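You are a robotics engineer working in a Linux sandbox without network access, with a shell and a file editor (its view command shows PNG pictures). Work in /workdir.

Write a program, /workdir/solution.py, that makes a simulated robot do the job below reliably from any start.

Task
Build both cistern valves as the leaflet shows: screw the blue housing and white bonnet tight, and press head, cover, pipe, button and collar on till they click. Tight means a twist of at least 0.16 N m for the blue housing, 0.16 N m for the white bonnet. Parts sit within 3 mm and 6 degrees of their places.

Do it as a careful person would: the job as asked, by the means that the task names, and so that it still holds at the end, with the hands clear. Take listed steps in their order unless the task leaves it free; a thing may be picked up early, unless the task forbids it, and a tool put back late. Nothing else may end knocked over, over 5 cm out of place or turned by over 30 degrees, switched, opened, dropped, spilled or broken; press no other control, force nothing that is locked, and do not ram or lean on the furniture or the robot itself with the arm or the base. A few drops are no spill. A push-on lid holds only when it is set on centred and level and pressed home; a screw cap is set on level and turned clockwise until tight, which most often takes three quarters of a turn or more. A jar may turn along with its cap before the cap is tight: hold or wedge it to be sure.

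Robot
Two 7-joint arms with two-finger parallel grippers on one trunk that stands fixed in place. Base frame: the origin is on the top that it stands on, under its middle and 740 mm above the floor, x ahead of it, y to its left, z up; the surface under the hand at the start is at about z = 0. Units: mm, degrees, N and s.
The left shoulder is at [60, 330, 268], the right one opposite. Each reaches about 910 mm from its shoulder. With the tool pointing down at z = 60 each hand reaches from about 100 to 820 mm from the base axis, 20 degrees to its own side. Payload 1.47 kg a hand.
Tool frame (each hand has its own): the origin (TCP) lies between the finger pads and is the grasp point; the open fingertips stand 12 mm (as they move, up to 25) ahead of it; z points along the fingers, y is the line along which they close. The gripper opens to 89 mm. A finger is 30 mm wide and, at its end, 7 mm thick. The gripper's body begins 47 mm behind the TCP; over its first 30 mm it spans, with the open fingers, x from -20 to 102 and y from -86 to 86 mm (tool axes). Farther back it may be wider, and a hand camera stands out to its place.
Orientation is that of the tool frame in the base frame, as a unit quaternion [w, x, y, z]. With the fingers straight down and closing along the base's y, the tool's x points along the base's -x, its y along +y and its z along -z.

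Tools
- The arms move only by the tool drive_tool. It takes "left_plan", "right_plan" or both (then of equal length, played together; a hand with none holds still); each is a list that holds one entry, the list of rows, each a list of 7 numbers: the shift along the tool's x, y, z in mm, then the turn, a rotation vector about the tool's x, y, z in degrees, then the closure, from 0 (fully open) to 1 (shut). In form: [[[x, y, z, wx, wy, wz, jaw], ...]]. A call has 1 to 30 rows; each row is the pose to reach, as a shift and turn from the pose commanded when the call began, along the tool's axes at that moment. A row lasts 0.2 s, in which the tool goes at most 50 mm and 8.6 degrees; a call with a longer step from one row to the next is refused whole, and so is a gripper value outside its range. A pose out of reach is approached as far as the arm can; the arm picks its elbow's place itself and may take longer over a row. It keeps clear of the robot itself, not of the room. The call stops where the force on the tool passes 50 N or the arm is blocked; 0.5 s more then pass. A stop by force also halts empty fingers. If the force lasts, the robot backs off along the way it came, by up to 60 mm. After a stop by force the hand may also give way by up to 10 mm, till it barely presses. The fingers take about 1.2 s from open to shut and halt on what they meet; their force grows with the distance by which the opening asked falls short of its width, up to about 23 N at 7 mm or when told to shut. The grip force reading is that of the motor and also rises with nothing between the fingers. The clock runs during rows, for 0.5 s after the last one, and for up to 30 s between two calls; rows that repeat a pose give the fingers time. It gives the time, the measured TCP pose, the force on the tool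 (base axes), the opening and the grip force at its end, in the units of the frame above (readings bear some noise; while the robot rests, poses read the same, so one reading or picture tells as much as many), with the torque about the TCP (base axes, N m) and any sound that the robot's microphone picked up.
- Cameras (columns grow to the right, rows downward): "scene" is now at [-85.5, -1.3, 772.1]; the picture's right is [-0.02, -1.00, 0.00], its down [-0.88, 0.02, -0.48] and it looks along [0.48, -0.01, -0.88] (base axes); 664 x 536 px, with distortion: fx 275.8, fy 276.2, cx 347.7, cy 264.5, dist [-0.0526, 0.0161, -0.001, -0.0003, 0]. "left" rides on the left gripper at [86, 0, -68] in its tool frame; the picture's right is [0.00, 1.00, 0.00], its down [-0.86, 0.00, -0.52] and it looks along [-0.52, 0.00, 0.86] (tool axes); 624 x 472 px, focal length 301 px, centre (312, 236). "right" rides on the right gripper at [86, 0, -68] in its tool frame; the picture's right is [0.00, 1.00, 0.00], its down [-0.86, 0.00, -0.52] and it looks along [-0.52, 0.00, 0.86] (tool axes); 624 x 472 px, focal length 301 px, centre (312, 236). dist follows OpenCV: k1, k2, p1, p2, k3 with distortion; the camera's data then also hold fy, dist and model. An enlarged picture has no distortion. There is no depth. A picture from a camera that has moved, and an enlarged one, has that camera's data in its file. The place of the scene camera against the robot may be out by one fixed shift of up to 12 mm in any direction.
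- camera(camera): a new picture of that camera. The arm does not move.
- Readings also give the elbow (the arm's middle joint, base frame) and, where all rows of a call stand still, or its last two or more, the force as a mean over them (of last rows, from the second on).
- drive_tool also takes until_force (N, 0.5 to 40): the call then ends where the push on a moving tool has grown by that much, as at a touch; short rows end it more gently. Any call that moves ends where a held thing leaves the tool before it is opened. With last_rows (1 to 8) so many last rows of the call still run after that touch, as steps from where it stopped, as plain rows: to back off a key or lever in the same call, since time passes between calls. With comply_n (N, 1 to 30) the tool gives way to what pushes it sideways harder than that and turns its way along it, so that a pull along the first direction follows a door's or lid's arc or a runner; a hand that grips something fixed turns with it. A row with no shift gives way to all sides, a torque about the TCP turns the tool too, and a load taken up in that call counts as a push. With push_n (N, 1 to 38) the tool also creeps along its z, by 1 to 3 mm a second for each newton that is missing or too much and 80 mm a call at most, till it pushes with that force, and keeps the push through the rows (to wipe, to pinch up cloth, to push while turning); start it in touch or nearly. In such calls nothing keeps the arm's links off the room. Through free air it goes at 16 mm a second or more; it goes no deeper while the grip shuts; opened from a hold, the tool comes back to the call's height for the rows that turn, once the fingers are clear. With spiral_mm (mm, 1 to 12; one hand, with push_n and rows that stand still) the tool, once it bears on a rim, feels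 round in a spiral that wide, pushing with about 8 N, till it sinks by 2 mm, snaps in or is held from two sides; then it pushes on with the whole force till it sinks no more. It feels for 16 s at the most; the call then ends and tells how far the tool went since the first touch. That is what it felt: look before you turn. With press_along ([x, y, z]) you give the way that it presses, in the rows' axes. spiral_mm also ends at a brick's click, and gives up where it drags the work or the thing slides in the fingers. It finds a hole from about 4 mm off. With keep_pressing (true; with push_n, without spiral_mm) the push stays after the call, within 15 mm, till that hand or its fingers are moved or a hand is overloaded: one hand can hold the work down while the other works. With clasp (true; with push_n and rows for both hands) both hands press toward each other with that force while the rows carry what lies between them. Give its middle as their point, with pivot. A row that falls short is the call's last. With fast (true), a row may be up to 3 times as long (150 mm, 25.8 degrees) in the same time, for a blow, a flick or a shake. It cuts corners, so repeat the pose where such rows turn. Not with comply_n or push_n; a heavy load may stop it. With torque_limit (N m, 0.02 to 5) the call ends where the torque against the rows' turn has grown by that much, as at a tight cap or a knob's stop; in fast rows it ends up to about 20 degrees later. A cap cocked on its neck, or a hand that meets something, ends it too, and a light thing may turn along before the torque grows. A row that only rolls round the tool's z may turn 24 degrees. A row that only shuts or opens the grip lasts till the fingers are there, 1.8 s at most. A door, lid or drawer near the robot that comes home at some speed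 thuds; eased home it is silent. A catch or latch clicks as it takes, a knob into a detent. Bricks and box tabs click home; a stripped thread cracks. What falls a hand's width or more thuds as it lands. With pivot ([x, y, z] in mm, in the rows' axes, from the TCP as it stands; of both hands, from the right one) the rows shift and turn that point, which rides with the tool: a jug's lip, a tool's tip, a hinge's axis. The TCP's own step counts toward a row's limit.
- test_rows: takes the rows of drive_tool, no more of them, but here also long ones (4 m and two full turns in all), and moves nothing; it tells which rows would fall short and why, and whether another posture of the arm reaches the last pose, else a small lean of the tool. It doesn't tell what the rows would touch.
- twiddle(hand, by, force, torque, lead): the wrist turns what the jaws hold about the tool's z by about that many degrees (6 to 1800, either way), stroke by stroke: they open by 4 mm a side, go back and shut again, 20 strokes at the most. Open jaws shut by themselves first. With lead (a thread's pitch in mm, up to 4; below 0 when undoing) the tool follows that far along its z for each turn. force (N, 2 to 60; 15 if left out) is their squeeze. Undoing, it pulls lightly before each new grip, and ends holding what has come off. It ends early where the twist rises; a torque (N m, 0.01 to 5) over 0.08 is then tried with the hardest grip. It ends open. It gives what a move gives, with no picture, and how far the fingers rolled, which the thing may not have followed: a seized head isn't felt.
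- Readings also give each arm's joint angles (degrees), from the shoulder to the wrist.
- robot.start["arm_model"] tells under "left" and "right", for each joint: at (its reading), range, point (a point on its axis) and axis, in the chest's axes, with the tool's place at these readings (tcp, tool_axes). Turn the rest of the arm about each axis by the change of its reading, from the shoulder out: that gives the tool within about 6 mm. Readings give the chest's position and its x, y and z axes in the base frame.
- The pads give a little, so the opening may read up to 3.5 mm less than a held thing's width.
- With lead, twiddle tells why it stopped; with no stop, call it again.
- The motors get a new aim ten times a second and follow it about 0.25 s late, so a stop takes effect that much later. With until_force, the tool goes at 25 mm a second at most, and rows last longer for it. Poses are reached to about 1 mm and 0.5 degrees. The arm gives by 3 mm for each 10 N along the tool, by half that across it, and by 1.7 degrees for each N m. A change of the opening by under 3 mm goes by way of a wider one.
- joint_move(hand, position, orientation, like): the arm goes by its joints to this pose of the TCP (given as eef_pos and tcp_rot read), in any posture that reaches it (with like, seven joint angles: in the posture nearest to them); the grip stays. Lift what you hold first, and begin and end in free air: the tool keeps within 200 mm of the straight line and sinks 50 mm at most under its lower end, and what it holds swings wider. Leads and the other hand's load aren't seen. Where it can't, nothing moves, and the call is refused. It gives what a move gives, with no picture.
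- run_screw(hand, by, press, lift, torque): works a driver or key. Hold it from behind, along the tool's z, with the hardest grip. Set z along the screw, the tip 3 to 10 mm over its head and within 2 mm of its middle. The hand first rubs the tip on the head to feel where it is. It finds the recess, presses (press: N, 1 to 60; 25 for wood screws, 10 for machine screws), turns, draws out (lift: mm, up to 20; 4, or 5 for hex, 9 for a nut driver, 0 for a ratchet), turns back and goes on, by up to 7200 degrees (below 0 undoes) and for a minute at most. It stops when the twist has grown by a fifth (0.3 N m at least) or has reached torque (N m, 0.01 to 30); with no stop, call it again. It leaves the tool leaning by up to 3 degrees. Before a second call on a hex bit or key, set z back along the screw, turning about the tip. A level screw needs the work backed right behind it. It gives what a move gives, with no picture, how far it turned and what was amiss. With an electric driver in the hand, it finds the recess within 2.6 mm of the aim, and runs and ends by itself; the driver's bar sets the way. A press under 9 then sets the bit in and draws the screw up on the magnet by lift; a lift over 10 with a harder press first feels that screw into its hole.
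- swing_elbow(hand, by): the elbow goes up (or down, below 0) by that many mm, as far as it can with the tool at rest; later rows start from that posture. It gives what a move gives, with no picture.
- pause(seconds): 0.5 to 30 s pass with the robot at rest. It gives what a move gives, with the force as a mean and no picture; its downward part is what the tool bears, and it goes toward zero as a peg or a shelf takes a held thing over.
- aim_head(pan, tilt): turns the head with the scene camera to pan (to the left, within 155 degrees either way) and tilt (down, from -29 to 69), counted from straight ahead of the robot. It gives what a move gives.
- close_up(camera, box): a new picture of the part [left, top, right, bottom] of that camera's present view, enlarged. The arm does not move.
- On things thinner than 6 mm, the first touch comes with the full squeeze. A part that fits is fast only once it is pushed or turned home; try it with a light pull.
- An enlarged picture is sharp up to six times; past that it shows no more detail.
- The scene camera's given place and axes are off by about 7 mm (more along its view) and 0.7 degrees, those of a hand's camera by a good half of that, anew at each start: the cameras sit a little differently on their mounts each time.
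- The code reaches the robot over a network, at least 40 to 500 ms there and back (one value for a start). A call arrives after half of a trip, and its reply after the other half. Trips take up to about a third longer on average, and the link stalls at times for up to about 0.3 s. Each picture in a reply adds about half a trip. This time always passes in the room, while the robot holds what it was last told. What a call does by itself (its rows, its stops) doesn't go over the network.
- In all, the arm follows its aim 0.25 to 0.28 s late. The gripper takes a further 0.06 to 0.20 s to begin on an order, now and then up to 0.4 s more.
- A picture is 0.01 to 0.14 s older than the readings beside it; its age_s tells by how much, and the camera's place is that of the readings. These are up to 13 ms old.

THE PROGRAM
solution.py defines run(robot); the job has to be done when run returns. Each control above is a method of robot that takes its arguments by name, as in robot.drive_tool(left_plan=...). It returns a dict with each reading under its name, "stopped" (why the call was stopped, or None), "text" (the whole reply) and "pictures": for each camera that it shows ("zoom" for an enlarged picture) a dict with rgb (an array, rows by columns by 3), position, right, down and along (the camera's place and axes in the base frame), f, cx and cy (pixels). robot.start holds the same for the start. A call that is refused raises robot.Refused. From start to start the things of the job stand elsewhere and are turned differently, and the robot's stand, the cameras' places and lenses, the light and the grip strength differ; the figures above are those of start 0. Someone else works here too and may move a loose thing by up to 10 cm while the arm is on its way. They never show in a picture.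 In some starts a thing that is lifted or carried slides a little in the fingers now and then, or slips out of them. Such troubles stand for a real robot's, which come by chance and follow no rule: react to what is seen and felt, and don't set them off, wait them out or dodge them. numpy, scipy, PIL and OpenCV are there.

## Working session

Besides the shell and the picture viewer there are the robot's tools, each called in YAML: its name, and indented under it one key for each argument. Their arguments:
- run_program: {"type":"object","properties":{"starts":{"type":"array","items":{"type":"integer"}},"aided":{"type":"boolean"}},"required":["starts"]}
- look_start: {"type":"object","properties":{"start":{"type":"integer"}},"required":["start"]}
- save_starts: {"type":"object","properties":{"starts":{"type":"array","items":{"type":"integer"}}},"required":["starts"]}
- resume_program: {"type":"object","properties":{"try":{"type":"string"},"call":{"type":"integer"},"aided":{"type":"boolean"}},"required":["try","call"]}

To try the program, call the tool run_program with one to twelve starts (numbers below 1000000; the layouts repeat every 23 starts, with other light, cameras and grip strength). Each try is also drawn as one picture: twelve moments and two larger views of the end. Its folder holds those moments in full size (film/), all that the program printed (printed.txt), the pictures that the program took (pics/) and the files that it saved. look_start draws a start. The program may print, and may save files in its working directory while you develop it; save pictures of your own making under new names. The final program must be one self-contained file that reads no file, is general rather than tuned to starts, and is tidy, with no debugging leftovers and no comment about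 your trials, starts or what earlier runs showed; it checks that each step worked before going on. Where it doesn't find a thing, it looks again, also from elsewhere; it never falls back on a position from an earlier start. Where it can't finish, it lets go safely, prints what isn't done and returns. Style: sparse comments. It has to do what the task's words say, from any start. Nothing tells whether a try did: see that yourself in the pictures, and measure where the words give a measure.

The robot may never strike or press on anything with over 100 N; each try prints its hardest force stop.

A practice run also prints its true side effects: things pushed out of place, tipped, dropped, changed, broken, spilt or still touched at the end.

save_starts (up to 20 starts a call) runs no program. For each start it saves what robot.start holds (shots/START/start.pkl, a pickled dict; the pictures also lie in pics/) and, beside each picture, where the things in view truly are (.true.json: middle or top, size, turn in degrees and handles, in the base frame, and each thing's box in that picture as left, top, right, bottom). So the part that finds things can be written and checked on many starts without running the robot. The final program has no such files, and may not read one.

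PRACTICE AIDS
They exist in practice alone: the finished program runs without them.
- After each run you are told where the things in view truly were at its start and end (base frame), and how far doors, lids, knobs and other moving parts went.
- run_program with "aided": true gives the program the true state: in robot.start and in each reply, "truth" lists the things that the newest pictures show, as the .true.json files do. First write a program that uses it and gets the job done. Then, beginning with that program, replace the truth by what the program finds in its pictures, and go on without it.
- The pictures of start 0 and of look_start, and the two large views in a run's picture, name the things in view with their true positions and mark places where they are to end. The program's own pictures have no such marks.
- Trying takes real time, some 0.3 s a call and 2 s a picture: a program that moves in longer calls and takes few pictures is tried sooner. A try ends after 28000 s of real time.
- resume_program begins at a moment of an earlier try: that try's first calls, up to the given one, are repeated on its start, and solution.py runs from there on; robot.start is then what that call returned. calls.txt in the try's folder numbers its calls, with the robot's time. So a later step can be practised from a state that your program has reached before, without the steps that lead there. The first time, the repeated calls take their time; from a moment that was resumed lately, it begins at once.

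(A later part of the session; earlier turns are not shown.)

```bash
cd /workdir; cat src/d_plan.py
```

```text
@dataclass(frozen=True, eq=False)
class Hold:
    """A part between the fingers: its foot in the tool frame, and the tilt at which it is upright."""
    arm: Arm
    part: Part
    foot: np.ndarray
    lean: float

    @property
    def axis(self):
        return attitude(0, self.lean).T @ UP

    def body(self, pose=None):
        p, R = pose or self.arm.pose()
        return Body(self.part, p + R @ self.foot, R @ self.axis)

    def stance(self, foot, yaw, tip=0.0):
        """The stance that has the part's foot there and its top tipped by `tip` toward the yaw."""
        tilt = wrap(self.lean + tip)
        return foot - attitude(yaw, tilt) @ self.foot, yaw, tilt

    def seen_at(self, body):
        p, R = self.arm.pose()
        middle, axis = R.T @ (body.middle - p) * [1, 0, 1], unit(R.T @ body.axis * [1, 0, 1])
        return replace(self, foot=middle - axis * self.part.height / 2, lean=np.degrees(np.arctan2(axis[0], -axis[2])))


@dataclass(frozen=True)
class Move:
    """A stance for picking or placing, with the opening that fits there."""
    hold: Hold
    stance: tuple
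    opening: float
    goal: str = ''


def pose_of(stance):
    return stance[0], attitude(*stance[1:])


def hand_gap(cloud, pose, width):
    """The least distance from the hand to a cloud of points; below zero inside it."""
    q = (cloud[apart(cloud, pose[0] - 100 * pose[1][:, 2]) < 230] - pose[0]) @ pose[1]
    q[:, 1] = abs(q[:, 1])
    q = q[(q[:, 2] < 55) & (q[:, 1] < 115)]
    if not len(q):
        return 30.0
    boxes = hand_boxes(width)
    out = np.maximum(boxes[:, 0::2] - q[:, None], q[:, None] - boxes[:, 1::2])
    return min(float((np.linalg.norm(np.maximum(out, 0), axis=2) + np.minimum(out.max(2), 0)).min()), 30.0)


def body_gap(cloud, body):
    q = (cloud - body.foot) @ body.frame.T
    out = np.maximum(np.hypot(q[:, 0], q[:, 1]) - body.shape.radius, abs(q[:, 2] - body.shape.height / 2) - body.shape.height / 2)
    return float(out.min())


def hand_drop(tilt, width):
    """How far the lowest corner of the hand hangs under the TCP."""
    boxes, R = hand_boxes(width), attitude(0, tilt)
    return -float(((boxes[:, :2] * R[2, 0]).min(1) + (boxes[:, 4:] * R[2, 2]).min(1)).min())


def cheapest(options, assess, accept):
    """Best-first search: `assess` adds to an option's cost or rules it out, `accept` has the last word."""
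    heap = [(cost, i, False, option) for i, (cost, option) in enumerate(options)]
    heapq.heapify(heap)
    while heap:
        cost, i, assessed, option = heapq.heappop(heap)
        if assessed and accept(option):
            return option
        if not assessed and (result := assess(option)):
            heapq.heappush(heap, (cost + result[0], i, True, result[1]))
    return None


class Planner:
    ROLLS = range(20, 341, 10)

    def __init__(self, scene, arms, part):
        self.scene, self.arms, self.part = scene, arms, part
        self.things = scene.things(part)
        self.skins = [(thing, thing.skin()) for thing in self.things]
        self.cloud = np.concatenate([skin for _, skin in self.skins])
        self.ceiling, self.refusals = scene.ceiling(), []

    def strain(self, arm, stance):
        """A cost for stances near the limits of the arm; None beyond them."""
        p, R = pose_of(stance)
        wrist = p - 247 * R[:, 2]
        radius, reach = arm.radius(wrist), np.linalg.norm(wrist - arm.base - 268 * UP)
        if radius < 165 or reach > 740 or wrist[2] < 110 or abs(arm.bearing(p)) > 150:
            return None
        roll = arm.side * (stance[1] - arm.bearing(p))
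        crowding = max(0, 150 - arm.radius(p + R @ [100, 0, -80])) / 30
        return max(0, 250 - radius) / 25 + max(0, reach - 560) / 50 + abs(roll - 110) / 200 + crowding

    def climb(self, arm, stance, hold=None, extra=0):
        """Stances that lead from this one up over everything, and away from the arm's own base."""
        p, yaw, tilt = stance
        below = hand_drop(tilt, 18)
        if hold:
            below = max(below, -hold.body((0 * p, attitude(yaw, tilt))).skin(20.0)[:, 2].min())
        top = max(self.ceiling + 25 + extra + below, p[2])
        if arm.radius(p) > 210:
            return [(np.array([p[0], p[1], top]), yaw, tilt)]
        outside = arm.base + 225 * heading(arm.bearing(p)) + top * UP
        return [(np.array([p[0], p[1], max(p[2], 130)]), yaw, tilt), (outside, yaw, tilt)]

    def way(self, arm, stance, hold=None):
        """Stances from the present one, over everything, down to the given one."""
        for extra in (0, 50, 110):
            stances = self.climb(arm, arm.stance(), hold, extra) + self.climb(arm, stance, hold, extra)[::-1]
            poses = [pose for a, b in zip(stances, stances[1:]) for pose in arm.swing(a, b, 30, 15) if pose[0][2] > 140]
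            if all(hand_gap(self.cloud, pose, 70) > 4 and (not hold or body_gap(self.cloud, hold.body(pose)) > 6) for pose in poses):
                break
        return stances + [stance]

    def reachable(self, arm, stance, hold=None):
        alike = [s for a, s in self.refusals if a is arm and apart(s[0], stance[0]) < 25 and abs(s[1] - stance[1]) < 16 and abs(s[2] - stance[2]) < 6]
        if alike or len(self.refusals) > 70:
            return False
        if arm.reaches(self.way(arm, stance, hold)):
            return True
        self.refusals.append((arm, stance))
        return False

    def room(self, hold, stance, cloud, mating=None):
        """The cost of a stance's closeness to other things, and the opening to use there."""
        pose, width = pose_of(stance), self.part.width
        if stance[0][2] - hand_drop(stance[2], width) < 0.7:
            return None
        if mating is not None and min(hand_gap(mating, pose, w) for w in (width, width + 8)) < 0.6:
            return None
        options = []
        for extra in (16, 8):
            gap = min(hand_gap(cloud, pose, w) for w in (width, width + extra))
            if gap > 1.2:
                options.append((0.25 * max(0, 12 - gap) + max(0, 4 - gap) + (extra < 16), width + extra))
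            if gap > 12:
                break
        return min(options, default=None)

    def upright_holds(self, arm):
        part = self.part
        top = next(top for _, _, top in part.sections if top > part.grips[0] + 1)
        for lean in (0, -12, 12, -22, 22, -31, 31):
            for rank, grip in enumerate(part.grips):
                for x in (0, -5, 5, -9, 9):
                    height = grip + 15 * abs(np.sin(np.radians(lean))) + x * np.sin(np.radians(lean))
                    foot = np.array([x, 0, fingertip(part.width)]) - height * attitude(0, lean).T @ UP
                    if top - height > 3.5:
                        yield abs(lean) / 12 + 0.8 * rank + abs(x) / 8 + 0.6 * max(0, 7 - top + height), Hold(arm, part, foot, lean)

    def fallen_holds(self, arm, tips):
        part = self.part
        low, top = next((low, top) for _, low, top in part.sections if top > part.grips[0] + 1)
        for lean in {round(wrap(tilt - tip)) for tilt in (-33, -20, 0, 20, 40, 50, 57, 64) for tip in tips}:
            for share in (0.15, 0.5, 0.7, 0.85):
                for x in (0, -6, 6, -11, 11):
                    for depth in (1, 3, 7, 12):
                        height = low + share * (top - low)
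                        foot = np.array([x, 0, fingertip(part.width) - depth]) - height * attitude(0, lean).T @ UP
                        cost = abs(share - 0.55) * 2 + abs(x) / 8 + (12 - depth) / 4
                        yield cost, Hold(arm, part, foot, lean)

    def headings(self, arm, body):
        """The (yaw, tip) pairs at which the fingers close across the body's axis."""
        if not 4 < body.lean < 176:
            return [(arm.yaw_at(body.foot, roll), 180.0 * round(body.lean / 180)) for roll in self.ROLLS]
        way = np.degrees(np.arctan2(body.axis[1], body.axis[0]))
        rolls = [(arm.side * (way + half - arm.bearing(body.foot))) % 360 for half in (0, 180)]
        return [(arm.yaw_at(body.foot, roll), s * body.lean) for roll, s in zip(rolls, (1, -1)) if 8 < roll < 352]

    def poses_for(self, hold, goal):
        """The (tip, height of the foot) at which this hold can put the part down for that goal."""
        if goal == 'post':
            return [(0.0, self.part.seat)] if -36 < hold.lean < 92 else []
        poses = []
        for lean, height in self.part.rests():
            if (lean < 1) if goal == 'stand' else (78 < lean < 100):
                for tip in {lean, -lean}:
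                    z = height - np.cos(np.radians(lean)) * self.part.height / 2
                    p, _, tilt = hold.stance(z * UP, 0, tip)
                    if -37 < tilt < 66 and p[2] - hand_drop(tilt, self.part.width) > 1:
                        poses.append((tip, z))
        return poses

    def free_spots(self, arm):
        """Bare places in the middle of the table that suit this arm and the one nearest the post."""
        post = self.scene.post(self.part.post).foot
        other = min(self.arms, key=lambda a: abs(a.radius(post) - 380))
        spots = [np.array([x, y, 0.0]) for x in range(160, 521, 30) for y in range(-420, 421, 30)]
        rated = []
        for spot in spots:
            gap = apart(self.cloud[::3], spot).min() - self.part.radius
            if gap > 30:
                rated.append((max(0, 90 - gap) / 15 + sum(max(0, abs(a.radius(spot) - 400) - 90) / 40 for a in (arm, other)), len(rated), spot))
        return [(cost, spot) for cost, _, spot in sorted(rated)[:12]]

    def placing(self, hold, goal, held=True):
        arm, part, mating, cloud = hold.arm, self.part, None, self.cloud
        if goal == 'post':
            axis = self.scene.post(part.post).foot * [1, 1, 0]
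            own = np.array([isinstance(thing, Body) and apart(thing.foot, axis) < 5 for thing, _ in self.skins])
            mating, cloud = (np.concatenate([skin for (_, skin), pick in zip(self.skins, side) if pick]) for side in (own, ~own))
        options = []
        for spot_cost, spot in [(0, axis)] if goal == 'post' else self.free_spots(arm):
            for tip, z in self.poses_for(hold, goal):
                for roll in self.ROLLS:
                    yaw = arm.yaw_at(spot, roll)
                    foot = spot + z * UP - heading(yaw) * np.sin(np.radians(tip)) * part.height / 2
                    stance = hold.stance(foot, yaw, tip)
                    if (strain := self.strain(arm, stance)) is not None:
                        options.append((spot_cost + strain, stance))

        def assess(stance):
            room = self.room(hold, stance, cloud, mating)
            return room and (room[0], Move(hold, stance, room[1], goal))

        return cheapest(options, assess, lambda move: self.reachable(arm, move.stance, hold if held else None))

    def picking(self, body, goal, arms=None):
        """The best grasp of the body from which it can go on to the goal."""
        own, post, options, dead_ends = body.skin(3.0), self.scene.post(self.part.post).foot, [], set()
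        for arm in arms or self.arms:
            headings = self.headings(arm, body)
            holds = self.upright_holds(arm) if body.lean < 35 else self.fallen_holds(arm, {tip for _, tip in headings})
            onward = max(0, 250 - arm.radius(post)) / 30 + max(0, arm.radius(post) - 520) / 60
            for cost, hold in holds:
                if self.poses_for(hold, goal):
                    for yaw, tip in headings[::1 if body.lean < 35 or len(headings) < 3 else 3]:
                        stance = hold.stance(body.foot, yaw, tip)
                        if -37 < stance[2] < 66 and (strain := self.strain(arm, stance)) is not None:
                            options.append((cost + strain + onward, (hold, stance)))

        def assess(option):
            hold, stance = option
            room = hold not in dead_ends and self.room(hold, stance, self.cloud)
            if room and hand_gap(own, pose_of(stance), self.part.width + 4) > 0.5:
                return room[0], Move(hold, stance, room[1], goal)

        def accept(move):
            if move.hold in dead_ends or not self.reachable(move.hold.arm, move.stance):
                return False
            if self.placing(move.hold, goal, held=False):
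                return True
            dead_ends.add(move.hold)
            return False

        self.refusals = []
        return cheapest(options, assess, accept)
```

```bash
cd /workdir; cat src/e_job.py
```

```text
# Stances as (bearing, radius, height, roll, tilt).
PARK = (50, 380, 340, 120, 0)
SURVEY = ((-40, 450, 360, 40, 15), (10, 400, 360, 20, 15), (-15, 380, 360, 105, 15),
          (30, 330, 360, 150, 15), (-45, 310, 360, 225, 15), (-20, 400, 360, 280, 15))
SECOND_SURVEY = ((35, 420, 330, 30, 20), (-10, 520, 340, 60, 20), (-35, 560, 340, 120, 20), (-60, 420, 330, 170, 20),
                 (-65, 290, 320, 260, 10), (0, 300, 320, 180, 10), (60, 300, 320, 140, 10))
TIGHT = 0.22
THREAD_PITCH, THREAD_LENGTH = 3.0, 9.0


class Job:
    def __init__(self, robot):
        self.link = Link(robot)
        self.arms = [Arm(self.link, name) for name in SIDE]
        self.scene = Scene([arm.base for arm in self.arms])
        self.hold, self.last_seen, self.secured = None, {}, set()

    # Looking

    def look(self, arm, points=None):
        """A picture from the hand camera, enlarged on the points if there are any."""
        camera, pose = self.scene.cameras[arm.name], arm.pose()
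        if points is None:
            picture = self.link.call('camera', camera=arm.name)['pictures'][arm.name]
        else:
            picture = self.link.call('close_up', camera=arm.name, box=arm.frame(points))['pictures']['zoom']
        return View(picture, camera, pose, arm.width)

    def close_look(self, arm, body, margin=12.0):
        return self.look(arm, np.concatenate([body.skin(15.0) + shift for shift in margin * np.r_[np.eye(3), -np.eye(3)]]))

    def survey(self, stances, arms):
        views = []
        for arm in arms:
            self.make_way(arm)
            for stance in stances:
                way = arm.over(arm.polar(*stance), 320)
                if arm.reaches(way):
                    arm.travel(way, STROKE)
                    views.append(self.look(arm))
        return views

    def circle(self, arm, spot, height, rolls=(250, 140, 30), points=None):
        """Pictures of a place from several sides."""
        self.make_way(arm)
        views = []
        for roll in sorted(rolls, reverse=arm.read('joint angles')[6] > -40):
            yaw = arm.yaw_at(spot, roll)
            p = spot * [1, 1, 0] - 25 * heading(yaw) + height * UP
            p += heading(arm.bearing(p)) * (np.clip(arm.radius(p), 260, 600) - arm.radius(p))
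            way = arm.over((p, yaw, 0), height)
            if arm.reaches(way):
                arm.travel(way, STROKE)
                views.append(self.look(arm, points))
        return views

    def nearest_arm(self, point):
        return min(self.arms, key=lambda arm: abs(arm.radius(point) - 330))

    def explore(self):
        scene, views = self.scene, []
        for stances in (SURVEY, SECOND_SURVEY):
            views += self.survey(stances, self.arms)
            if scene.find_fixture(views):
                break
        else:
            raise Setback('the fixture was not found')
        outline = np.concatenate([thing.skin(20.0) for thing in scene.fixture()])
        outline += 25 * unit(outline - scene.plate.middle)
        close = [view for arm in self.arms[::-1] for view in self.circle(arm, scene.plate.middle, 290, points=outline)]
        scene.calibrate(views + close)
        scene.find_furniture(views)
        scene.find_missing(views)
        if len(scene.parts) < len(PARTS):
            views += self.survey(SECOND_SURVEY, self.arms)
            scene.find_missing(views)
        scene.calibrate(views + close)

    def lose(self, part, where):
        self.scene.parts.pop(part, None)
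        self.last_seen[part] = where

    def search(self, part):
        """Looks for a part round the place where it was last seen, and then everywhere."""
        scene, views = self.scene, []
        spot = self.last_seen.get(part, scene.plate.middle)
        arms = sorted(self.arms, key=lambda arm: arm is not self.nearest_arm(spot))
        for more in (lambda: self.circle(arms[0], spot, 310), lambda: self.survey(SURVEY, arms), lambda: self.survey(SECOND_SURVEY, arms)):
            views += more()
            if scene.find(part, views) or scene.find_on_post(part, views) or scene.find(part, views, fallen=True):
                return
        raise Setback(f'the {part.name} was not found')

    def check_neighbours(self, arm, part):
        """Finds again any loose part that is no longer where it stood."""
        scene, view = self.scene, self.look(arm)
        gone = [body for other, body in scene.parts.items() if other is not part and other not in scene.fitted and scene.denies(body, view)]
        for body in gone:
            self.lose(body.shape, body.middle)
        for body in gone:
            self.search(body.shape)
        if gone:
            raise Setback('things have been moved')

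    def inspect(self, arm, part):
        """Whether the part sits in its place; notes where it is."""
        scene = self.scene
        region = np.concatenate([scene.home(part, z).skin(15.0) for z in (part.seat - 10, part.seat + 25)])
        region += 10 * unit((region - scene.home(part).foot) * [1, 1, 0])
        views = [self.look(arm, region)]
        if not (scene.find_on_post(part, views) and scene.is_home(part)):
            views += self.circle(arm, scene.home(part).foot, scene.ceiling() + 65, points=region)
            if not scene.find_on_post(part, views):
                self.lose(part, scene.home(part).foot)
        return scene.is_home(part)

    # Moving

    def park(self, arm):
        stance = arm.polar(*PARK)
        if np.linalg.norm(arm.pose()[0] - stance[0]) > 15:
            self.rise(arm)
            arm.travel(arm.over(stance, 300))
        if abs(arm.read('joint angles')[2]) > 40:
            arm.straighten()

    def make_way(self, arm):
        for other in self.arms:
            if other is not arm:
                self.park(other)
        self.rise(arm)

    def rise(self, arm):
        p, yaw, tilt = arm.stance()
        if self.scene.plate and p[2] < self.scene.ceiling() + 40 + hand_drop(tilt, 18):
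            arm.travel(Planner(self.scene, self.arms, None).climb(arm, (p, yaw, tilt)))

    def gripping(self, hold):
        return abs(hold.arm.width - hold.part.width + 0.8) < 3.2

    def keep(self):
        """Makes sure that the part is still between the fingers."""
        hold = self.hold
        if not self.gripping(hold):
            raise Setback(f'the {hold.part.name} has left the fingers')

    def release(self, opening):
        hold, self.hold = self.hold, None
        self.scene.parts[hold.part] = hold.body()
        hold.arm.grip(opening)

    def withdraw(self, arm, part):
        """Straight up, till the fingers are over the part and whatever it sits on."""
        body, (p, _, tilt) = self.scene.parts[part], arm.stance()
        top = max(thing.skin(20.0)[:, 2].max() for thing in self.scene.things() if isinstance(thing, Body) and apart(thing.middle, body.middle) < 8)
        arm.go(p + UP * max(top + 15 + hand_drop(tilt, 18) - p[2], 15))

    # Picking and placing

    def pick(self, move, planner):
        hold, scene = move.hold, self.scene
        arm, part, (p, yaw, tilt) = hold.arm, hold.part, move.stance
        body = scene.parts[part]
        for other in self.arms:
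            if other is not arm:
                self.park(other)
        rise = max(body.skin(20.0)[:, 2].max() + 15 - p[2] + hand_drop(tilt, 18), 35)
        if arm.radius(p) < 200:
            rise = min(rise, 70)
        arm.travel(planner.way(arm, (p + rise * UP, yaw, tilt)), move.opening)
        self.check_neighbours(arm, part)
        seen = scene.confirm(body, self.close_look(arm, body, 18))
        if not seen:
            self.lose(part, body.middle)
            raise Setback(f'the {part.name} is not where it was')
        scene.parts[part] = seen
        if np.linalg.norm(seen.middle - body.middle) > 3.5 or angle(seen.axis, body.axis) > 6:
            raise Setback(f'the {part.name} has shifted')
        p, R = p + seen.middle - body.middle, attitude(yaw, tilt)
        if not arm.go(p + 12 * UP, R, step=20) or not arm.go(p + 2 * UP, R, until_force=12):
            raise Setback(f'the hand met something beside the {part.name}')
        arm.go(p, R)
        arm.grip(0)
        self.hold = hold.seen_at(seen)
        del scene.parts[part]
        self.keep()

    def check_hold(self):
        """Measures how the part sits in the fingers. Returns whether it has slid."""
        self.keep()
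        hold = self.hold
        seen = self.scene.track(hold.body(), self.close_look(hold.arm, hold.body(), 16), hold.arm.pose()[1])
        if seen:
            self.hold = hold.seen_at(seen)
        return bool(seen)

    def carry(self, goal, gap):
        """Brings the held part over its goal, `gap` short of it. Returns the final move."""
        arm, part = self.hold.arm, self.hold.part
        planner = Planner(self.scene, self.arms, part)
        for _ in range(4):
            move = planner.placing(self.hold, goal)
            if not move:
                raise Setback(f'the {part.name} cannot be put down from this grip')
            p, yaw, tilt = move.stance
            over = (p + gap * UP, yaw, tilt)
            arm.travel([over] if apart(arm.pose()[0], p) < 12 and arm.pose()[0][2] > p[2] + gap - 25 else planner.way(arm, over, self.hold))
            if not self.check_hold():
                return move
        raise Setback(f'the {part.name} keeps sliding')

    def set_down(self, goal):
        move = self.carry(goal, 20)
        arm, (p, R) = move.hold.arm, pose_of(move.stance)
        arm.go(p - 1.5 * UP, R, step=4, until_force=3)
        self.keep()
        self.release(move.opening)
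        self.withdraw(arm, move.hold.part)

    def press(self, force, **options):
        arm = self.hold.arm
        arm.still(1 if options else 4, push_n=force, press_along=(arm.pose()[1].T @ -UP).tolist(), **options)
        self.keep()

    def lower(self, height):
        """Slides the held part down its post until its foot is at that height or it will go no farther."""
        hold = self.hold
        arm, axis = hold.arm, self.scene.home(hold.part).foot
        _, yaw, _ = arm.stance()
        for _ in range(4):
            before = hold.body().foot[2]
            arm.go(*pose_of(hold.stance(axis * [1, 1, 0] + (height - 0.5) * UP, yaw)), step=5, until_force=5)
            self.keep()
            if hold.body().foot[2] < height + 2.5:
                return True
            self.press(7, spiral_mm=3)
            if hold.body().foot[2] < height + 2.5:
                return True
            if hold.body().foot[2] > before - 1.5:
                return False
        return False

    def fit(self, started=False):
        """Puts the held part on its post and lets go."""
        arm, part = self.hold.arm, self.hold.part
        opening = part.width + 10
        if not started:
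            move = self.carry('post', part.entry - part.seat + 16)
            p, R = pose_of(move.stance)
            opening = move.opening
            arm.go(p + (part.entry - part.seat + 4) * UP, R)
        self.link.heard.clear()
        if not self.lower(part.seat + THREAD_LENGTH * (part.joint == 'screw')):
            raise Setback(f'the {part.name} did not go on')
        if part.joint == 'click':
            for force in (9, 13, 17):
                if not self.link.heard:
                    self.press(force)
            if self.link.heard:
                self.secured.add(part)
        if part.joint == 'screw' and abs(self.hold.lean) < 3 and arm is self.screwing_arm(part, arm):
            self.tighten()
        self.release(max(opening, arm.width))
        self.withdraw(arm, part)
        self.inspect(arm, part)

    def screwing_arm(self, part, favourite=None):
        post = self.scene.home(part).foot
        return favourite if favourite and 260 < favourite.radius(post) < 600 else self.nearest_arm(post)

    def tighten(self):
        arm, part = self.hold.arm, self.hold.part
        for _ in range(4):
            reply = self.link.call('twiddle', hand=arm.name, by=720, force=20, torque=TIGHT, lead=THREAD_PITCH)
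            arm.jaw = arm.closure(arm.width)
            if 'torque asked' in reply['text']:
                self.secured.add(part)
            if 'stopped' in reply['text']:
                return

    # The job

    def step(self, part):
        scene = self.scene
        if part not in scene.parts:
            self.search(part)
        body, planner = scene.parts[part], Planner(scene, self.arms, part)
        if scene.is_started(part):
            arms = [self.screwing_arm(part)] if part.joint == 'screw' else None
            move = planner.picking(body, 'post', arms)
            if move:
                self.pick(move, planner)
                return self.fit(started=True)
        can_stand = part.height < 10 * part.radius
        goals = ['post'] * (body.lean < 35 or not can_stand) + ['stand'] * can_stand + ['lie'] * (body.lean >= 35)
        for goal in goals:
            if move := planner.picking(body, goal):
                self.pick(move, planner)
                return self.fit() if goal == 'post' else self.set_down(goal)
        raise Setback(f'no grip on the {part.name} was found')

    def recover(self):
        """Gets the hands empty and clear after a setback."""
        if self.hold:
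            hold = self.hold
            hold.arm.still(3)
            if self.gripping(hold):
                for goal in ('stand', 'lie'):
                    try:
                        return self.set_down(goal)
                    except Setback:
                        if not self.gripping(hold):
                            break
            self.hold = None
            self.lose(hold.part, hold.body().middle)
            hold.arm.grip(hold.part.width + 10)
        for arm in self.arms:
            self.rise(arm)

    def done(self, part):
        return self.scene.is_home(part) and (part.joint == 'loose' or part in self.secured)

    def build(self, part):
        for _ in range(12):
            if self.done(part):
                self.scene.fitted.append(part)
                return True
            try:
                self.step(part)
            except Setback as setback:
                print(f'{setback}; trying again')
                self.recover()
        return False

    def run(self):
        try:
            self.explore()
            for part in PARTS:
                if not self.build(part):
                    break
        except Setback as setback:
            print(setback)
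        for arm in self.arms:
            self.park(arm)
        left = [part.name for part in PARTS if part not in self.scene.fitted]
        print('Not done: ' + ', '.join(left) if left else 'Both valves are built.')


def run(robot):
    Job(robot).run()
```

```bash
cd /workdir; cat src/b_vision.py
```

```text
# Colours as log(red/green), log(blue/green) and log brightness over the table's: middle, spread.
TABLE_TINT = np.array([0.27, -0.28, 0.0])
COLOURS = {
    'table': ((0.27, -0.28, -0.1), (0.07, 0.08, 0.6)),
    'white': ((0.03, -0.05, 0.65), (0.08, 0.09, 0.35)),
    'grey': ((0.02, -0.01, 0.2), (0.07, 0.08, 0.35)),
    'neutral': ((0.0, 0.0, 0.4), (0.09, 0.1, 0.9)),
    'black': ((0.06, -0.06, -1.3), (0.1, 0.11, 0.45)),
    'teal': ((-0.7, -0.1, -0.2), (0.3, 0.11, 0.7)),
    'green': ((-0.42, -0.52, -0.25), (0.2, 0.15, 0.7)),
    'blue': ((-0.2, 0.35, -0.45), (0.25, 0.22, 0.6)),
    'purple': ((0.5, 0.65, -0.45), (0.22, 0.3, 0.6)),
    'red': ((1.1, -0.18, -0.45), (0.3, 0.14, 0.6)),
    'yellow': ((0.19, -0.95, 0.1), (0.1, 0.28, 0.6)),
    'orange': ((0.58, -0.72, 0.05), (0.15, 0.25, 0.45)),
    'brass': ((0.42, -0.85, -0.5), (0.25, 0.25, 0.8)),
    'wood': ((0.22, -0.4, 0.65), (0.08, 0.12, 0.25)),
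    'steel': ((0.06, -0.06, 0.0), (0.09, 0.1, 0.8)),
    'chrome': ((0.07, -0.07, 0.1), (0.09, 0.1, 0.8)),
}


def sample(image, pixels):
    flat = np.clip(pixels, -10, 3000).reshape(len(pixels), -1, 2).astype(np.float32)
    values = cv2.remap(image, flat[..., 0], flat[..., 1], cv2.INTER_LINEAR)
    return values.reshape(pixels.shape[:-1] + image.shape[2:])


def behind_cylinders(points, eye, cylinders, slack=0.4):
    start, axis, radius, length = cylinders[:, :3], cylinders[:, 3:6], cylinders[:, 6], cylinders[:, 7]
    q, d = points[:, None] - start, (eye - points)[:, None]
    qz, dz = (q * axis).sum(2), (d * axis).sum(2) + 1e-9
    q, d = q - qz[..., None] * axis, d - dz[..., None] * axis
    a, b = (slack - qz) / dz, (length - slack - qz) / dz
    near, far = np.maximum(np.minimum(a, b), 0), np.minimum(np.maximum(a, b), 1)
    t = np.clip(-(q * d).sum(2) / ((d * d).sum(2) + 1e-9), near, far)
    return ((far > near) & (np.linalg.norm(q + t[..., None] * d, axis=2) < radius - slack)).any(1)


def behind_boxes(points, eye, origin, R, boxes):
    q, d = ((points - origin) @ R)[:, None], ((eye - points) @ R)[:, None] + 1e-9
    a, b = (boxes[:, 0::2] - q) / d, (boxes[:, 1::2] - q) / d
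    return (np.minimum(np.maximum(a, b).min(2), 1) > np.maximum(np.minimum(a, b).max(2), 0)).any(1)


class Camera:
    """How a hand camera truly sits on its mount (shift and turn in its own axes), and its colour cast."""

    def __init__(self):
        self.mount, self.table = np.zeros(6), None


class View:
    def __init__(self, picture, camera, tool, width):
        self.camera, self.tool, self.place = camera, tool, np.array(picture['position'], float)
        u, _, vt = np.linalg.svd([picture['right'], picture['down'], picture['along']])
        self.axes = u @ vt
        self.focal, self.centre = picture['f'], np.array([picture['cx'], picture['cy']]) - 0.5
        fingers = hand_boxes(width)[:5] + [0, 0, 0.5, 2, 0, 1]
        self.fingers = np.concatenate([fingers, fingers[:, [0, 1, 3, 2, 4, 5]] * [1, 1, -1, -1, 1, 1]])
        rgb = picture['rgb'].astype(np.float32)
        self.size = np.array(rgb.shape[1::-1])
        soft = cv2.GaussianBlur(np.sqrt(rgb + 8), (0, 0), 0.9)
        self.slopes = cv2.Sobel(soft, -1, 1, 0) / 8, cv2.Sobel(soft, -1, 0, 1) / 8
        r, g, b = cv2.split(np.log(cv2.GaussianBlur(rgb, (0, 0), 0.7) + 6))
        tint = np.dstack([r - g, b - g, (r + g + b) / 3])
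        brown = tint[(abs(tint[..., :2] - TABLE_TINT[:2]) < 0.14).all(2) & (tint[..., 2] > 3.6)]
        if len(brown) > 0.1 * r.size or camera.table is None:
            camera.table = np.median(brown, 0)
        self.tint = (tint - camera.table + TABLE_TINT).astype(np.float32)
        self.aim()

    def aim(self):
        self.eye = self.place + self.camera.mount[:3] @ self.axes
        self.R = turn(self.camera.mount[3:]) @ self.axes

    def project(self, points):
        q = (points - self.eye) @ self.R.T
        return self.centre + self.focal * q[..., :2] / np.maximum(q[..., 2:], 1)

    def scale(self, point):
        """Pixels per millimetre."""
        return self.focal / max((point - self.eye) @ self.R[2], 1)

    def jacobian(self, points):
        q = (points - self.eye) @ self.R.T
        return self.focal / q[..., 2:, None] * (self.R[:2] - (q[..., :2] / q[..., 2:])[..., None] * self.R[2])

    def frames(self, points):
        pixels = self.project(points)
        return ((pixels > 3) & (pixels < self.size - 4)).all(-1)

    def shows(self, points, things):
        seen = self.frames(points) & ~behind_boxes(points, self.eye, *self.tool, self.fingers)
        seen &= ~behind_cylinders(points, self.eye, np.concatenate([NO_CYLINDERS] + [thing.cylinders() for thing in things]))
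        for block in (thing for thing in things if isinstance(thing, Block)):
            box = np.outer(block.size / 2 - 1, [-1, 1]).reshape(1, 6)
            seen &= ~behind_boxes(points, self.eye, block.middle, block.R, box)
        return seen

    def free_pixels(self, known):
        """One where the picture shows neither the fingers nor a known thing."""
        free = np.ones(self.size[::-1], np.float32)
        corners = [np.stack(np.meshgrid(*box.reshape(3, 2)), -1).reshape(-1, 3) for box in self.fingers[[0, 1, 2, 5, 6, 7]]]
        for points in [self.tool[0] + c @ self.tool[1].T for c in corners] + [thing.skin(12.0) for thing in known]:
            points = points[(points - self.eye) @ self.R[2] > 20]
            if len(points):
                cv2.fillConvexPoly(free, cv2.convexHull(self.project(points).round().astype(np.int32)), 0)
        return cv2.erode(free, np.ones((3, 3), np.uint8))

    def likeness(self, colour, pixels=None):
        middle, spread = np.float32(COLOURS[colour])
        tint = self.tint if pixels is None else sample(self.tint, pixels)
        return 1 / (1 + ((((tint - middle) / spread) ** 2).sum(-1) / 4) ** 2)

    def edges(self, thing, others):
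        """The visible outline: points, pixels, normals in the picture, and the share that is in sight."""
        points, tangents = thing.outline(self.eye)
        front = ~behind_cylinders(points, self.eye, thing.cylinders())
        points, tangents = points[front], tangents[front]
        seen = self.shows(points, others)
        points, tangents = points[seen], tangents[seen]
        along = unit(np.einsum('nij,nj->ni', self.jacobian(points), tangents))
        return points, self.project(points), along[:, ::-1] * [-1, 1], seen.mean()

    def strength(self, pixels, normals):
        """How clearly an edge with that normal runs through each pixel."""
        gx, gy = (sample(slope, pixels) for slope in self.slopes)
        nx, ny = normals[:, 0, None, None], normals[:, 1, None, None]
        return np.linalg.norm(gx * nx + gy * ny, axis=-1) - np.linalg.norm(gx * ny - gy * nx, axis=-1)

    def match(self, pixels, normals, reach):
        """Each pixel's distance to the picture's edge along its normal, and whether there is one."""
        offsets = np.linspace(-reach, reach, 2 * int(reach * 4) + 1)
        strength = self.strength(pixels[:, None] + offsets[:, None] * normals[:, None], normals)
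        best = (strength * np.exp(-0.5 * (offsets / reach) ** 2)).argmax(1)
        found = (best > 0) & (best < len(offsets) - 1) & (strength[np.arange(len(best)), best] > 0.12)
        return offsets[best], found

    def residuals(self, thing, others, reach, slide=np.zeros(2)):
        """Outline points, the gaps to the picture's edges in mm, and the gaps' gradients."""
        points, pixels, normals, _ = self.edges(thing, others)
        if len(points) < 8:
            return np.zeros((0, 3)), np.zeros(0), np.zeros((0, 3))
        scale = self.scale(thing.middle)
        gaps, found = self.match(pixels + slide, normals, max(reach * scale, 1.5))
        gradients = np.einsum('ni,nij->nj', normals, self.jacobian(points))
        return points[found], (gaps + normals @ slide)[found] / scale, gradients[found] / scale


def shift_grid(reach, step, directions):
    steps = np.arange(-int(reach / step), int(reach / step) + 1) * step
    return np.stack(np.meshgrid(*[steps] * len(directions)), -1).reshape(-1, len(directions)) @ np.array(directions)


def best_shift(thing, views, others, shifts):
    """The shift at which the outline best fits all views, with its score."""
    total, weight = np.zeros(len(shifts)), 0.3
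    for view in views:
        points, pixels, normals, share = view.edges(thing, others)
        if share > 0.3:
            every = slice(None, None, 1 + len(points) // 90)
            moved = view.project(points[every, None] + shifts)
            total += share * np.tanh(view.strength(moved, normals[every]) / 0.4).mean(0)
            weight += share
    return shifts[total.argmax()], total.max() / weight


def agreement(body, views, others):
    """How well the pictures bear a body out, by outline and by colour, and how much of it was in sight."""
    skin = body.skin(4.0, 1.5)
    edge = colour = sight = 0.0
    for view in views:
        _, pixels, normals, share = view.edges(body, others)
        seen = skin[view.shows(skin, [body] + others)] if share > 0.3 else []
        if len(seen):
            near = pixels[:, None] + np.array([-1, 0, 1])[:, None] * max(0.5, 0.4 * view.scale(body.foot)) * normals[:, None]
            edge += share * np.tanh(view.strength(near, normals).max(1) / 0.4).mean()
            colour += share * view.likeness(body.shape.colour, view.project(seen)).mean()
            sight += share
    return edge / (sight + 0.05), colour / (sight + 0.05), sight


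def solve(J, gaps, prior, rounds=5):
    """Robust least squares for J x = gaps, with a pull of x toward zero."""
    x = np.zeros(J.shape[1])
    for softness in np.geomspace(max(3 * np.median(abs(gaps)), 0.3), 0.3, rounds):
        weighted = J.T / (1 + ((gaps - J @ x) / softness) ** 2)
        x = np.linalg.solve(weighted @ J + np.diag(prior), weighted @ gaps)
    return x


def columns(points, gradients, middle, freedoms):
    return np.hstack([gradients, np.radians(np.cross(points - middle, gradients))]) @ freedoms.T


def refine(thing, views, others, freedoms, reaches=(2.0, 1.2, 0.8)):
    """Fits the outline to the pictures. A freedom is a shift in mm and a turn in degrees."""
    for reach in reaches:
        points, gaps, gradients = map(np.concatenate, zip(*[view.residuals(thing, others, reach) for view in views]))
        if len(gaps) < 12:
            break
        step = solve(columns(points, gradients, thing.middle, freedoms), gaps, np.full(len(freedoms), 0.05)) @ freedoms
        thing = thing.moved(step[:3], step[3:])
    return thing


SLIDE, SHIFT, SLIDE_AND_TURN, FREE = np.eye(6)[:2], np.eye(6)[:3], np.eye(6)[[0, 1, 5]], np.eye(6)


def calibrate(cameras, views, groups, others, reach, slides=None):
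    """Adjusts the cameras' mounts and the places of rigid groups of things together."""
    blocks, all_gaps = [], []
    for view in views:
        for g, group in enumerate(groups):
            for thing in group:
                if slides is not None and view not in slides:
                    continue
                points, gaps, gradients = view.residuals(thing, others, reach, slides[view] if slides else np.zeros(2))
                J = np.zeros((len(gaps), 6 * len(cameras) + 3 * len(groups)))
                c, k = 6 * cameras.index(view.camera), 6 * len(cameras) + 3 * g
                J[:, c:c + 3] = -gradients @ view.axes.T
                J[:, c + 3:c + 6] = np.radians(np.cross(points - view.eye, gradients)) @ view.R.T
                J[:, k:k + 3] = columns(points, gradients, group[0].middle, SLIDE_AND_TURN)
                blocks.append(J)
                all_gaps.append(gaps)
    J = np.concatenate(blocks)
    x = solve(J, np.concatenate(all_gaps), np.full(J.shape[1], 0.05), rounds=8)
    for camera, step in zip(cameras, x[:6 * len(cameras)].reshape(-1, 6)):
        camera.mount = camera.mount + step
    for view in views:
        view.aim()
    steps = x[6 * len(cameras):].reshape(-1, 3) @ SLIDE_AND_TURN
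    return [group[0].moved(step[:3], step[3:]) for group, step in zip(groups, steps)]


class TopView:
    """The table as a grid, onto which several views are gathered."""
    CELL = 3.0

    def __init__(self, views, known=()):
        self.views = [(view, view.free_pixels(known)) for view in views]
        x, y = np.meshgrid(np.arange(-140, 750, self.CELL), np.arange(-700, 700, self.CELL), indexing='ij')
        self.grid = np.dstack([x, y, 0 * x]).astype(np.float32)

    def gather(self, colour, height):
        total, weight = 0, 1.0
        for view, free in self.views:
            layers = sample(np.dstack([view.likeness(colour) * free, free]), view.project(self.grid + height * UP))
            total, weight = total + layers[..., 0], weight + layers[..., 1]
        return total / weight

    def blobs(self, shape, height, count):
        """The places where a spot of the shape's colour and size stands out most."""
        image = cv2.GaussianBlur(self.gather(shape.colour, height), (0, 0), max(0.7 * shape.radius / self.CELL, 0.8))
        line = np.ones((1, int((3 * shape.radius + shape.height + 20) / self.CELL)), np.uint8)
        image -= np.maximum(*[cv2.morphologyEx(image, cv2.MORPH_OPEN, kernel) for kernel in (line, line.T)])
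        size = 2 * int(max(shape.radius, 15) / self.CELL) + 1
        tops = np.argwhere((image == cv2.dilate(image, np.ones((size, size), np.uint8))) & (image > 0.01))
        return [self.grid[i, j].astype(float) for i, j in tops[np.argsort(-image[tuple(tops.T)])[:count]]]

    def rectangle(self, image, size, yaws, border=18.0, open_back=False):
        """The best place for a patch of that size with a different border: (centre, yaw, score)."""
        half = int((np.hypot(*size) / 2 + border) / self.CELL)
        offsets = np.dstack(np.mgrid[-half:half + 1, -half:half + 1]) * self.CELL
        best = None, 0.0, -1.0
        for yaw in yaws:
            local = offsets @ turn(UP * yaw)[:2, :2]
            out = (abs(local) - np.array(size) / 2).max(2)
            inside, around = out < 0, (out >= 0) & (out < border) & ((local[..., 0] < size[0] / 2) | (not open_back))
            fit = cv2.filter2D(image, -1, inside / inside.sum() - around / around.sum(), borderType=cv2.BORDER_CONSTANT)
            _, score, _, (j, i) = cv2.minMaxLoc(fit)
            if score > best[2]:
                best = self.grid[i, j].astype(float), float(yaw), score
        return best


class Scene:
    """What is known of the table: the fixture, the other fixed things, and the parts."""

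    def __init__(self, bases):
        self.cameras = {name: Camera() for name in SIDE}
        self.fixed = [Body(ARM_BASE, base) for base in bases] + [Body(POLE, (0, 0, 0))]
        self.plate, self.rack = None, None
        self.parts, self.fitted = {}, []

    def post(self, name, plate=None):
        shape, offset = POSTS[name]
        return Body(shape, (plate or self.plate).at(0, offset, PLATE_TOP))

    def fixture(self, plate=None):
        return [plate or self.plate] + [self.post(name, plate) for name in POSTS]

    def home(self, part, height=None):
        return Body(part, self.post(part.post).foot * [1, 1, 0] + UP * (part.seat if height is None else height))

    def valve(self, post):
        return [self.post(post)] + [self.parts[part] for part in self.fitted if part.post == post]

    def things(self, without=None):
        return self.fixture() + self.fixed + [body for part, body in self.parts.items() if part is not without]

    def ceiling(self):
        """The top of all that a hand has to pass over, apart from the leaflet."""
        bodies = [self.post('fill')] + list(self.parts.values())
        return max(body.skin(20.0)[:, 2].max() for body in bodies)

    def floor(self, point):
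        return next((block.size[2] + 0.7 for block in (self.plate, self.rack) if block and block.covers(point)), 0.0)

    def slides(self, plate, views):
        """How far each picture shows the fixture from where it is expected, and the mean fit."""
        fixture, slides, scores = self.fixture(plate), {}, []
        for view in views:
            _, pixels, normals, shares = zip(*[view.edges(thing, fixture) for thing in fixture])
            if min(shares[:3]) > 0.5:
                shifts = shift_grid(14 * view.scale(plate.middle), 1.5, np.eye(2))
                strength = view.strength(np.concatenate(pixels)[::3, None] + shifts, np.concatenate(normals)[::3])
                fit = np.tanh(strength / 0.4).mean(0)
                slides[view] = shifts[fit.argmax()]
                scores.append(fit.max())
        return slides, sum(scores) / (len(scores) + 0.2)

    def find_fixture(self, views):
        top = TopView(views)
        centre, yaw, _ = top.rectangle(top.gather('neutral', PLATE_TOP), PLATE[:2], range(-90, 90, 5))
        plates = [Block(PLATE, centre, yaw + half) for half in (0, 180)]
        scores = [self.slides(plate, views)[1] for plate in plates]
        self.plate = plates[int(np.argmax(scores))]
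        return max(scores) > 0.45

    def calibrate(self, views):
        cameras, slides = list(self.cameras.values()), self.slides(self.plate, views)[0]
        for reach in (3.0, 2.0, 1.2, 0.8):
            bodies = list(self.parts.values())
            groups = [self.fixture()] + [[body] for body in bodies]
            self.plate, *bodies = calibrate(cameras, views, groups, self.things(), reach, slides)
            self.parts, slides = {body.shape: body for body in bodies}, None

    def find_furniture(self, views):
        top = TopView(views, self.things())
        centre, yaw, score = top.rectangle(top.gather('wood', RACK[2]), RACK[:2], range(-90, 90, 5), border=10)
        if score > 0.2:
            self.rack = Block(RACK, centre, yaw)
            self.rack = refine(self.rack, views, self.things(), SLIDE_AND_TURN, (4.0, 2.0))
            self.fixed.append(self.rack)
        white = top.gather('white', 3) * (top.grid[..., 0] < 720)
        centre, yaw, score = top.rectangle(white, (24, LEAFLET[1]), range(-45, 46, 2), open_back=True)
        if score > 0.35:
            self.fixed.append(Leaflet(centre - 12 * heading(yaw), yaw))

    def judge(self, body, views):
        """A score of 1 or more means that the pictures show this body."""
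        edge, colour, sight = agreement(body, views, self.things(body.shape))
        shiny = body.shape.colour in ('chrome', 'steel')
        return min(edge / (0.55 if shiny else 0.62), colour / (0.12 if shiny else 0.25), sight / 0.45)

    def collides(self, body):
        skin = body.skin(6.0)
        for other in self.things(body.shape):
            if isinstance(other, Body) and other.foot[2] < PLATE_TOP - 1:
                for *start, ax, ay, az, r, length in other.cylinders():
                    along = (skin - start) @ [ax, ay, az]
                    across = np.linalg.norm(np.cross(skin - start, [ax, ay, az]), axis=1)
                    if ((along > -1) & (along < length) & (across < r - 2)).any():
                        return True
        return False

    def guesses(self, part, spot, fallen):
        if not fallen:
            in_rack = part.name == 'rod' and self.floor(spot) > 0
            return [Body(part, spot + UP * (ROD_FOOT if in_rack else 0))]
        guesses = []
        for lean, height in part.rests():
            if lean < 135 or not part.reversible:
                ways = [0] if not 1 < lean < 179 else range(0, 180 if part.reversible else 360, 12)
                axes = [turn(heading(way) * lean) @ UP for way in ways]
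                guesses += [Body.about(part, spot + UP * (self.floor(spot) + height), axis) for axis in axes]
        return guesses

    def find(self, part, views, fallen=False):
        """Looks for the part in all that the views show: standing on the table or, if fallen, in any way."""
        others = self.things(part)
        known = [thing for thing in others if not isinstance(thing, Block) or not (fallen or part.name == 'rod')]
        size = min(part.radius, part.height / 2 + 6)
        spots = TopView(views, known).blobs(part, size if fallen else 0.7 * part.height, 12)
        shifts, found = shift_grid(part.radius + 9, 2.0, SHIFT[:2, :3]), []
        for spot in spots:
            near = sorted((view for view in views if view.frames(spot)), key=lambda view: -view.scale(spot))[:6]
            trials = [(best_shift(guess, near, others, shifts), guess) for guess in self.guesses(part, spot, fallen)]
            for (shift, fit), guess in sorted(trials, key=lambda trial: -trial[0][1])[:3]:
                if fit > 0.2:
                    body = refine(guess.moved(shift), near, others, SLIDE_AND_TURN, (3.0, 2.0, 1.2))
                    if self.judge(body, near) >= 1 and not self.collides(body):
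                        found.append((np.dot(agreement(body, near, others)[:2], (1, 0.2)), body))
            if found and max(score for score, _ in found) > 0.92:
                break
        if found:
            self.parts[part] = max(found, key=lambda pair: pair[0])[1]
        return bool(found)

    def find_missing(self, views, fallen=False):
        plain = ('grey', 'white', 'steel', 'chrome')
        for part in sorted(PARTS, key=lambda p: (plain.index(p.colour) if p.colour in plain else -1, -p.radius)):
            if part not in self.parts:
                self.find(part, views, fallen)

    def denies(self, body, view):
        """Whether the picture shows bare table where the body should be."""
        edge, _, sight = agreement(body, [view], self.things(body.shape))
        if sight < 0.8 or edge > 0.3:
            return False
        skin = body.skin(4.0, 1.5)
        return view.likeness('table', view.project(skin[view.shows(skin, self.things())])).mean() > 0.6

    def confirm(self, body, view):
        """The body as a close picture shows it, or None."""
        others = self.things(body.shape)
        shift, _ = best_shift(body, [view], others, shift_grid(12, 0.8, SHIFT[:2, :3]))
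        body = refine(body.moved(shift), [view], others, SLIDE if not 4 < body.lean < 176 else SLIDE_AND_TURN, (1.5, 1.0, 0.7))
        return body if self.judge(body, [view]) >= 0.85 else None

    def track(self, body, view, tool):
        """A held body's new place if it has slid or swung in the fingers, else None."""
        freedoms = np.array([[*tool[:, 0], 0, 0, 0], [*tool[:, 2], 0, 0, 0], [0, 0, 0, *tool[:, 1]]])
        near = refine(body, [view], [], freedoms, (1.0, 0.7))
        trials = [body.moved(0, tool[:, 1] * swing) for swing in range(-24, 25, 4)]
        trials = [(best_shift(trial, [view], [], shift_grid(18, 1.0, freedoms[:2, :3])), trial) for trial in trials]
        (shift, _), trial = max(trials, key=lambda trial: trial[0][1])
        far = refine(trial.moved(shift), [view], [], freedoms, (1.5, 1.0, 0.7))
        held, close, best = (agreement(b, [view], [])[0] for b in (body, near, far))
        seen = far if best > close + 0.05 else near
        slid = np.linalg.norm(seen.foot - body.foot) > 1.5 or angle(seen.axis, body.axis) > 2.5
        return seen if slid and max(close, best) > max(held + 0.15, 0.5) else None

    def find_on_post(self, part, views):
        home, others = self.home(part), self.things(part)
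        across = shift_grid(2.0, 1.0, SHIFT[:2, :3]) * (1 if len(views) > 1 else 0.4)
        trials = []
        for rise in np.arange(-3, part.entry - part.seat + 8, 8.0):
            body = home.moved(rise * UP)
            shift, fit = best_shift(body, views, others, (across[:, None] + np.arange(8)[:, None] * UP).reshape(-1, 3))
            trials.append((fit, body.moved(shift)))
        body = max(trials, key=lambda trial: trial[0])[1]
        body = refine(body, views, others, FREE if len(views) > 1 else SHIFT[2:], (1.5, 1.0, 0.7))
        if found := self.judge(body, views) >= 0.85:
            self.parts[part] = body
        return found

    def is_home(self, part):
        body = self.parts.get(part)
        return bool(body) and np.linalg.norm(body.middle - self.home(part).middle) < 2.6 and body.lean < 4.5

    def is_started(self, part):
        """Whether the part is on its post and square with it."""
        body = self.parts[part]
        return apart(body.middle, self.home(part).foot) < 3.5 and body.lean < 4.5 and body.foot[2] < part.entry - 3
```

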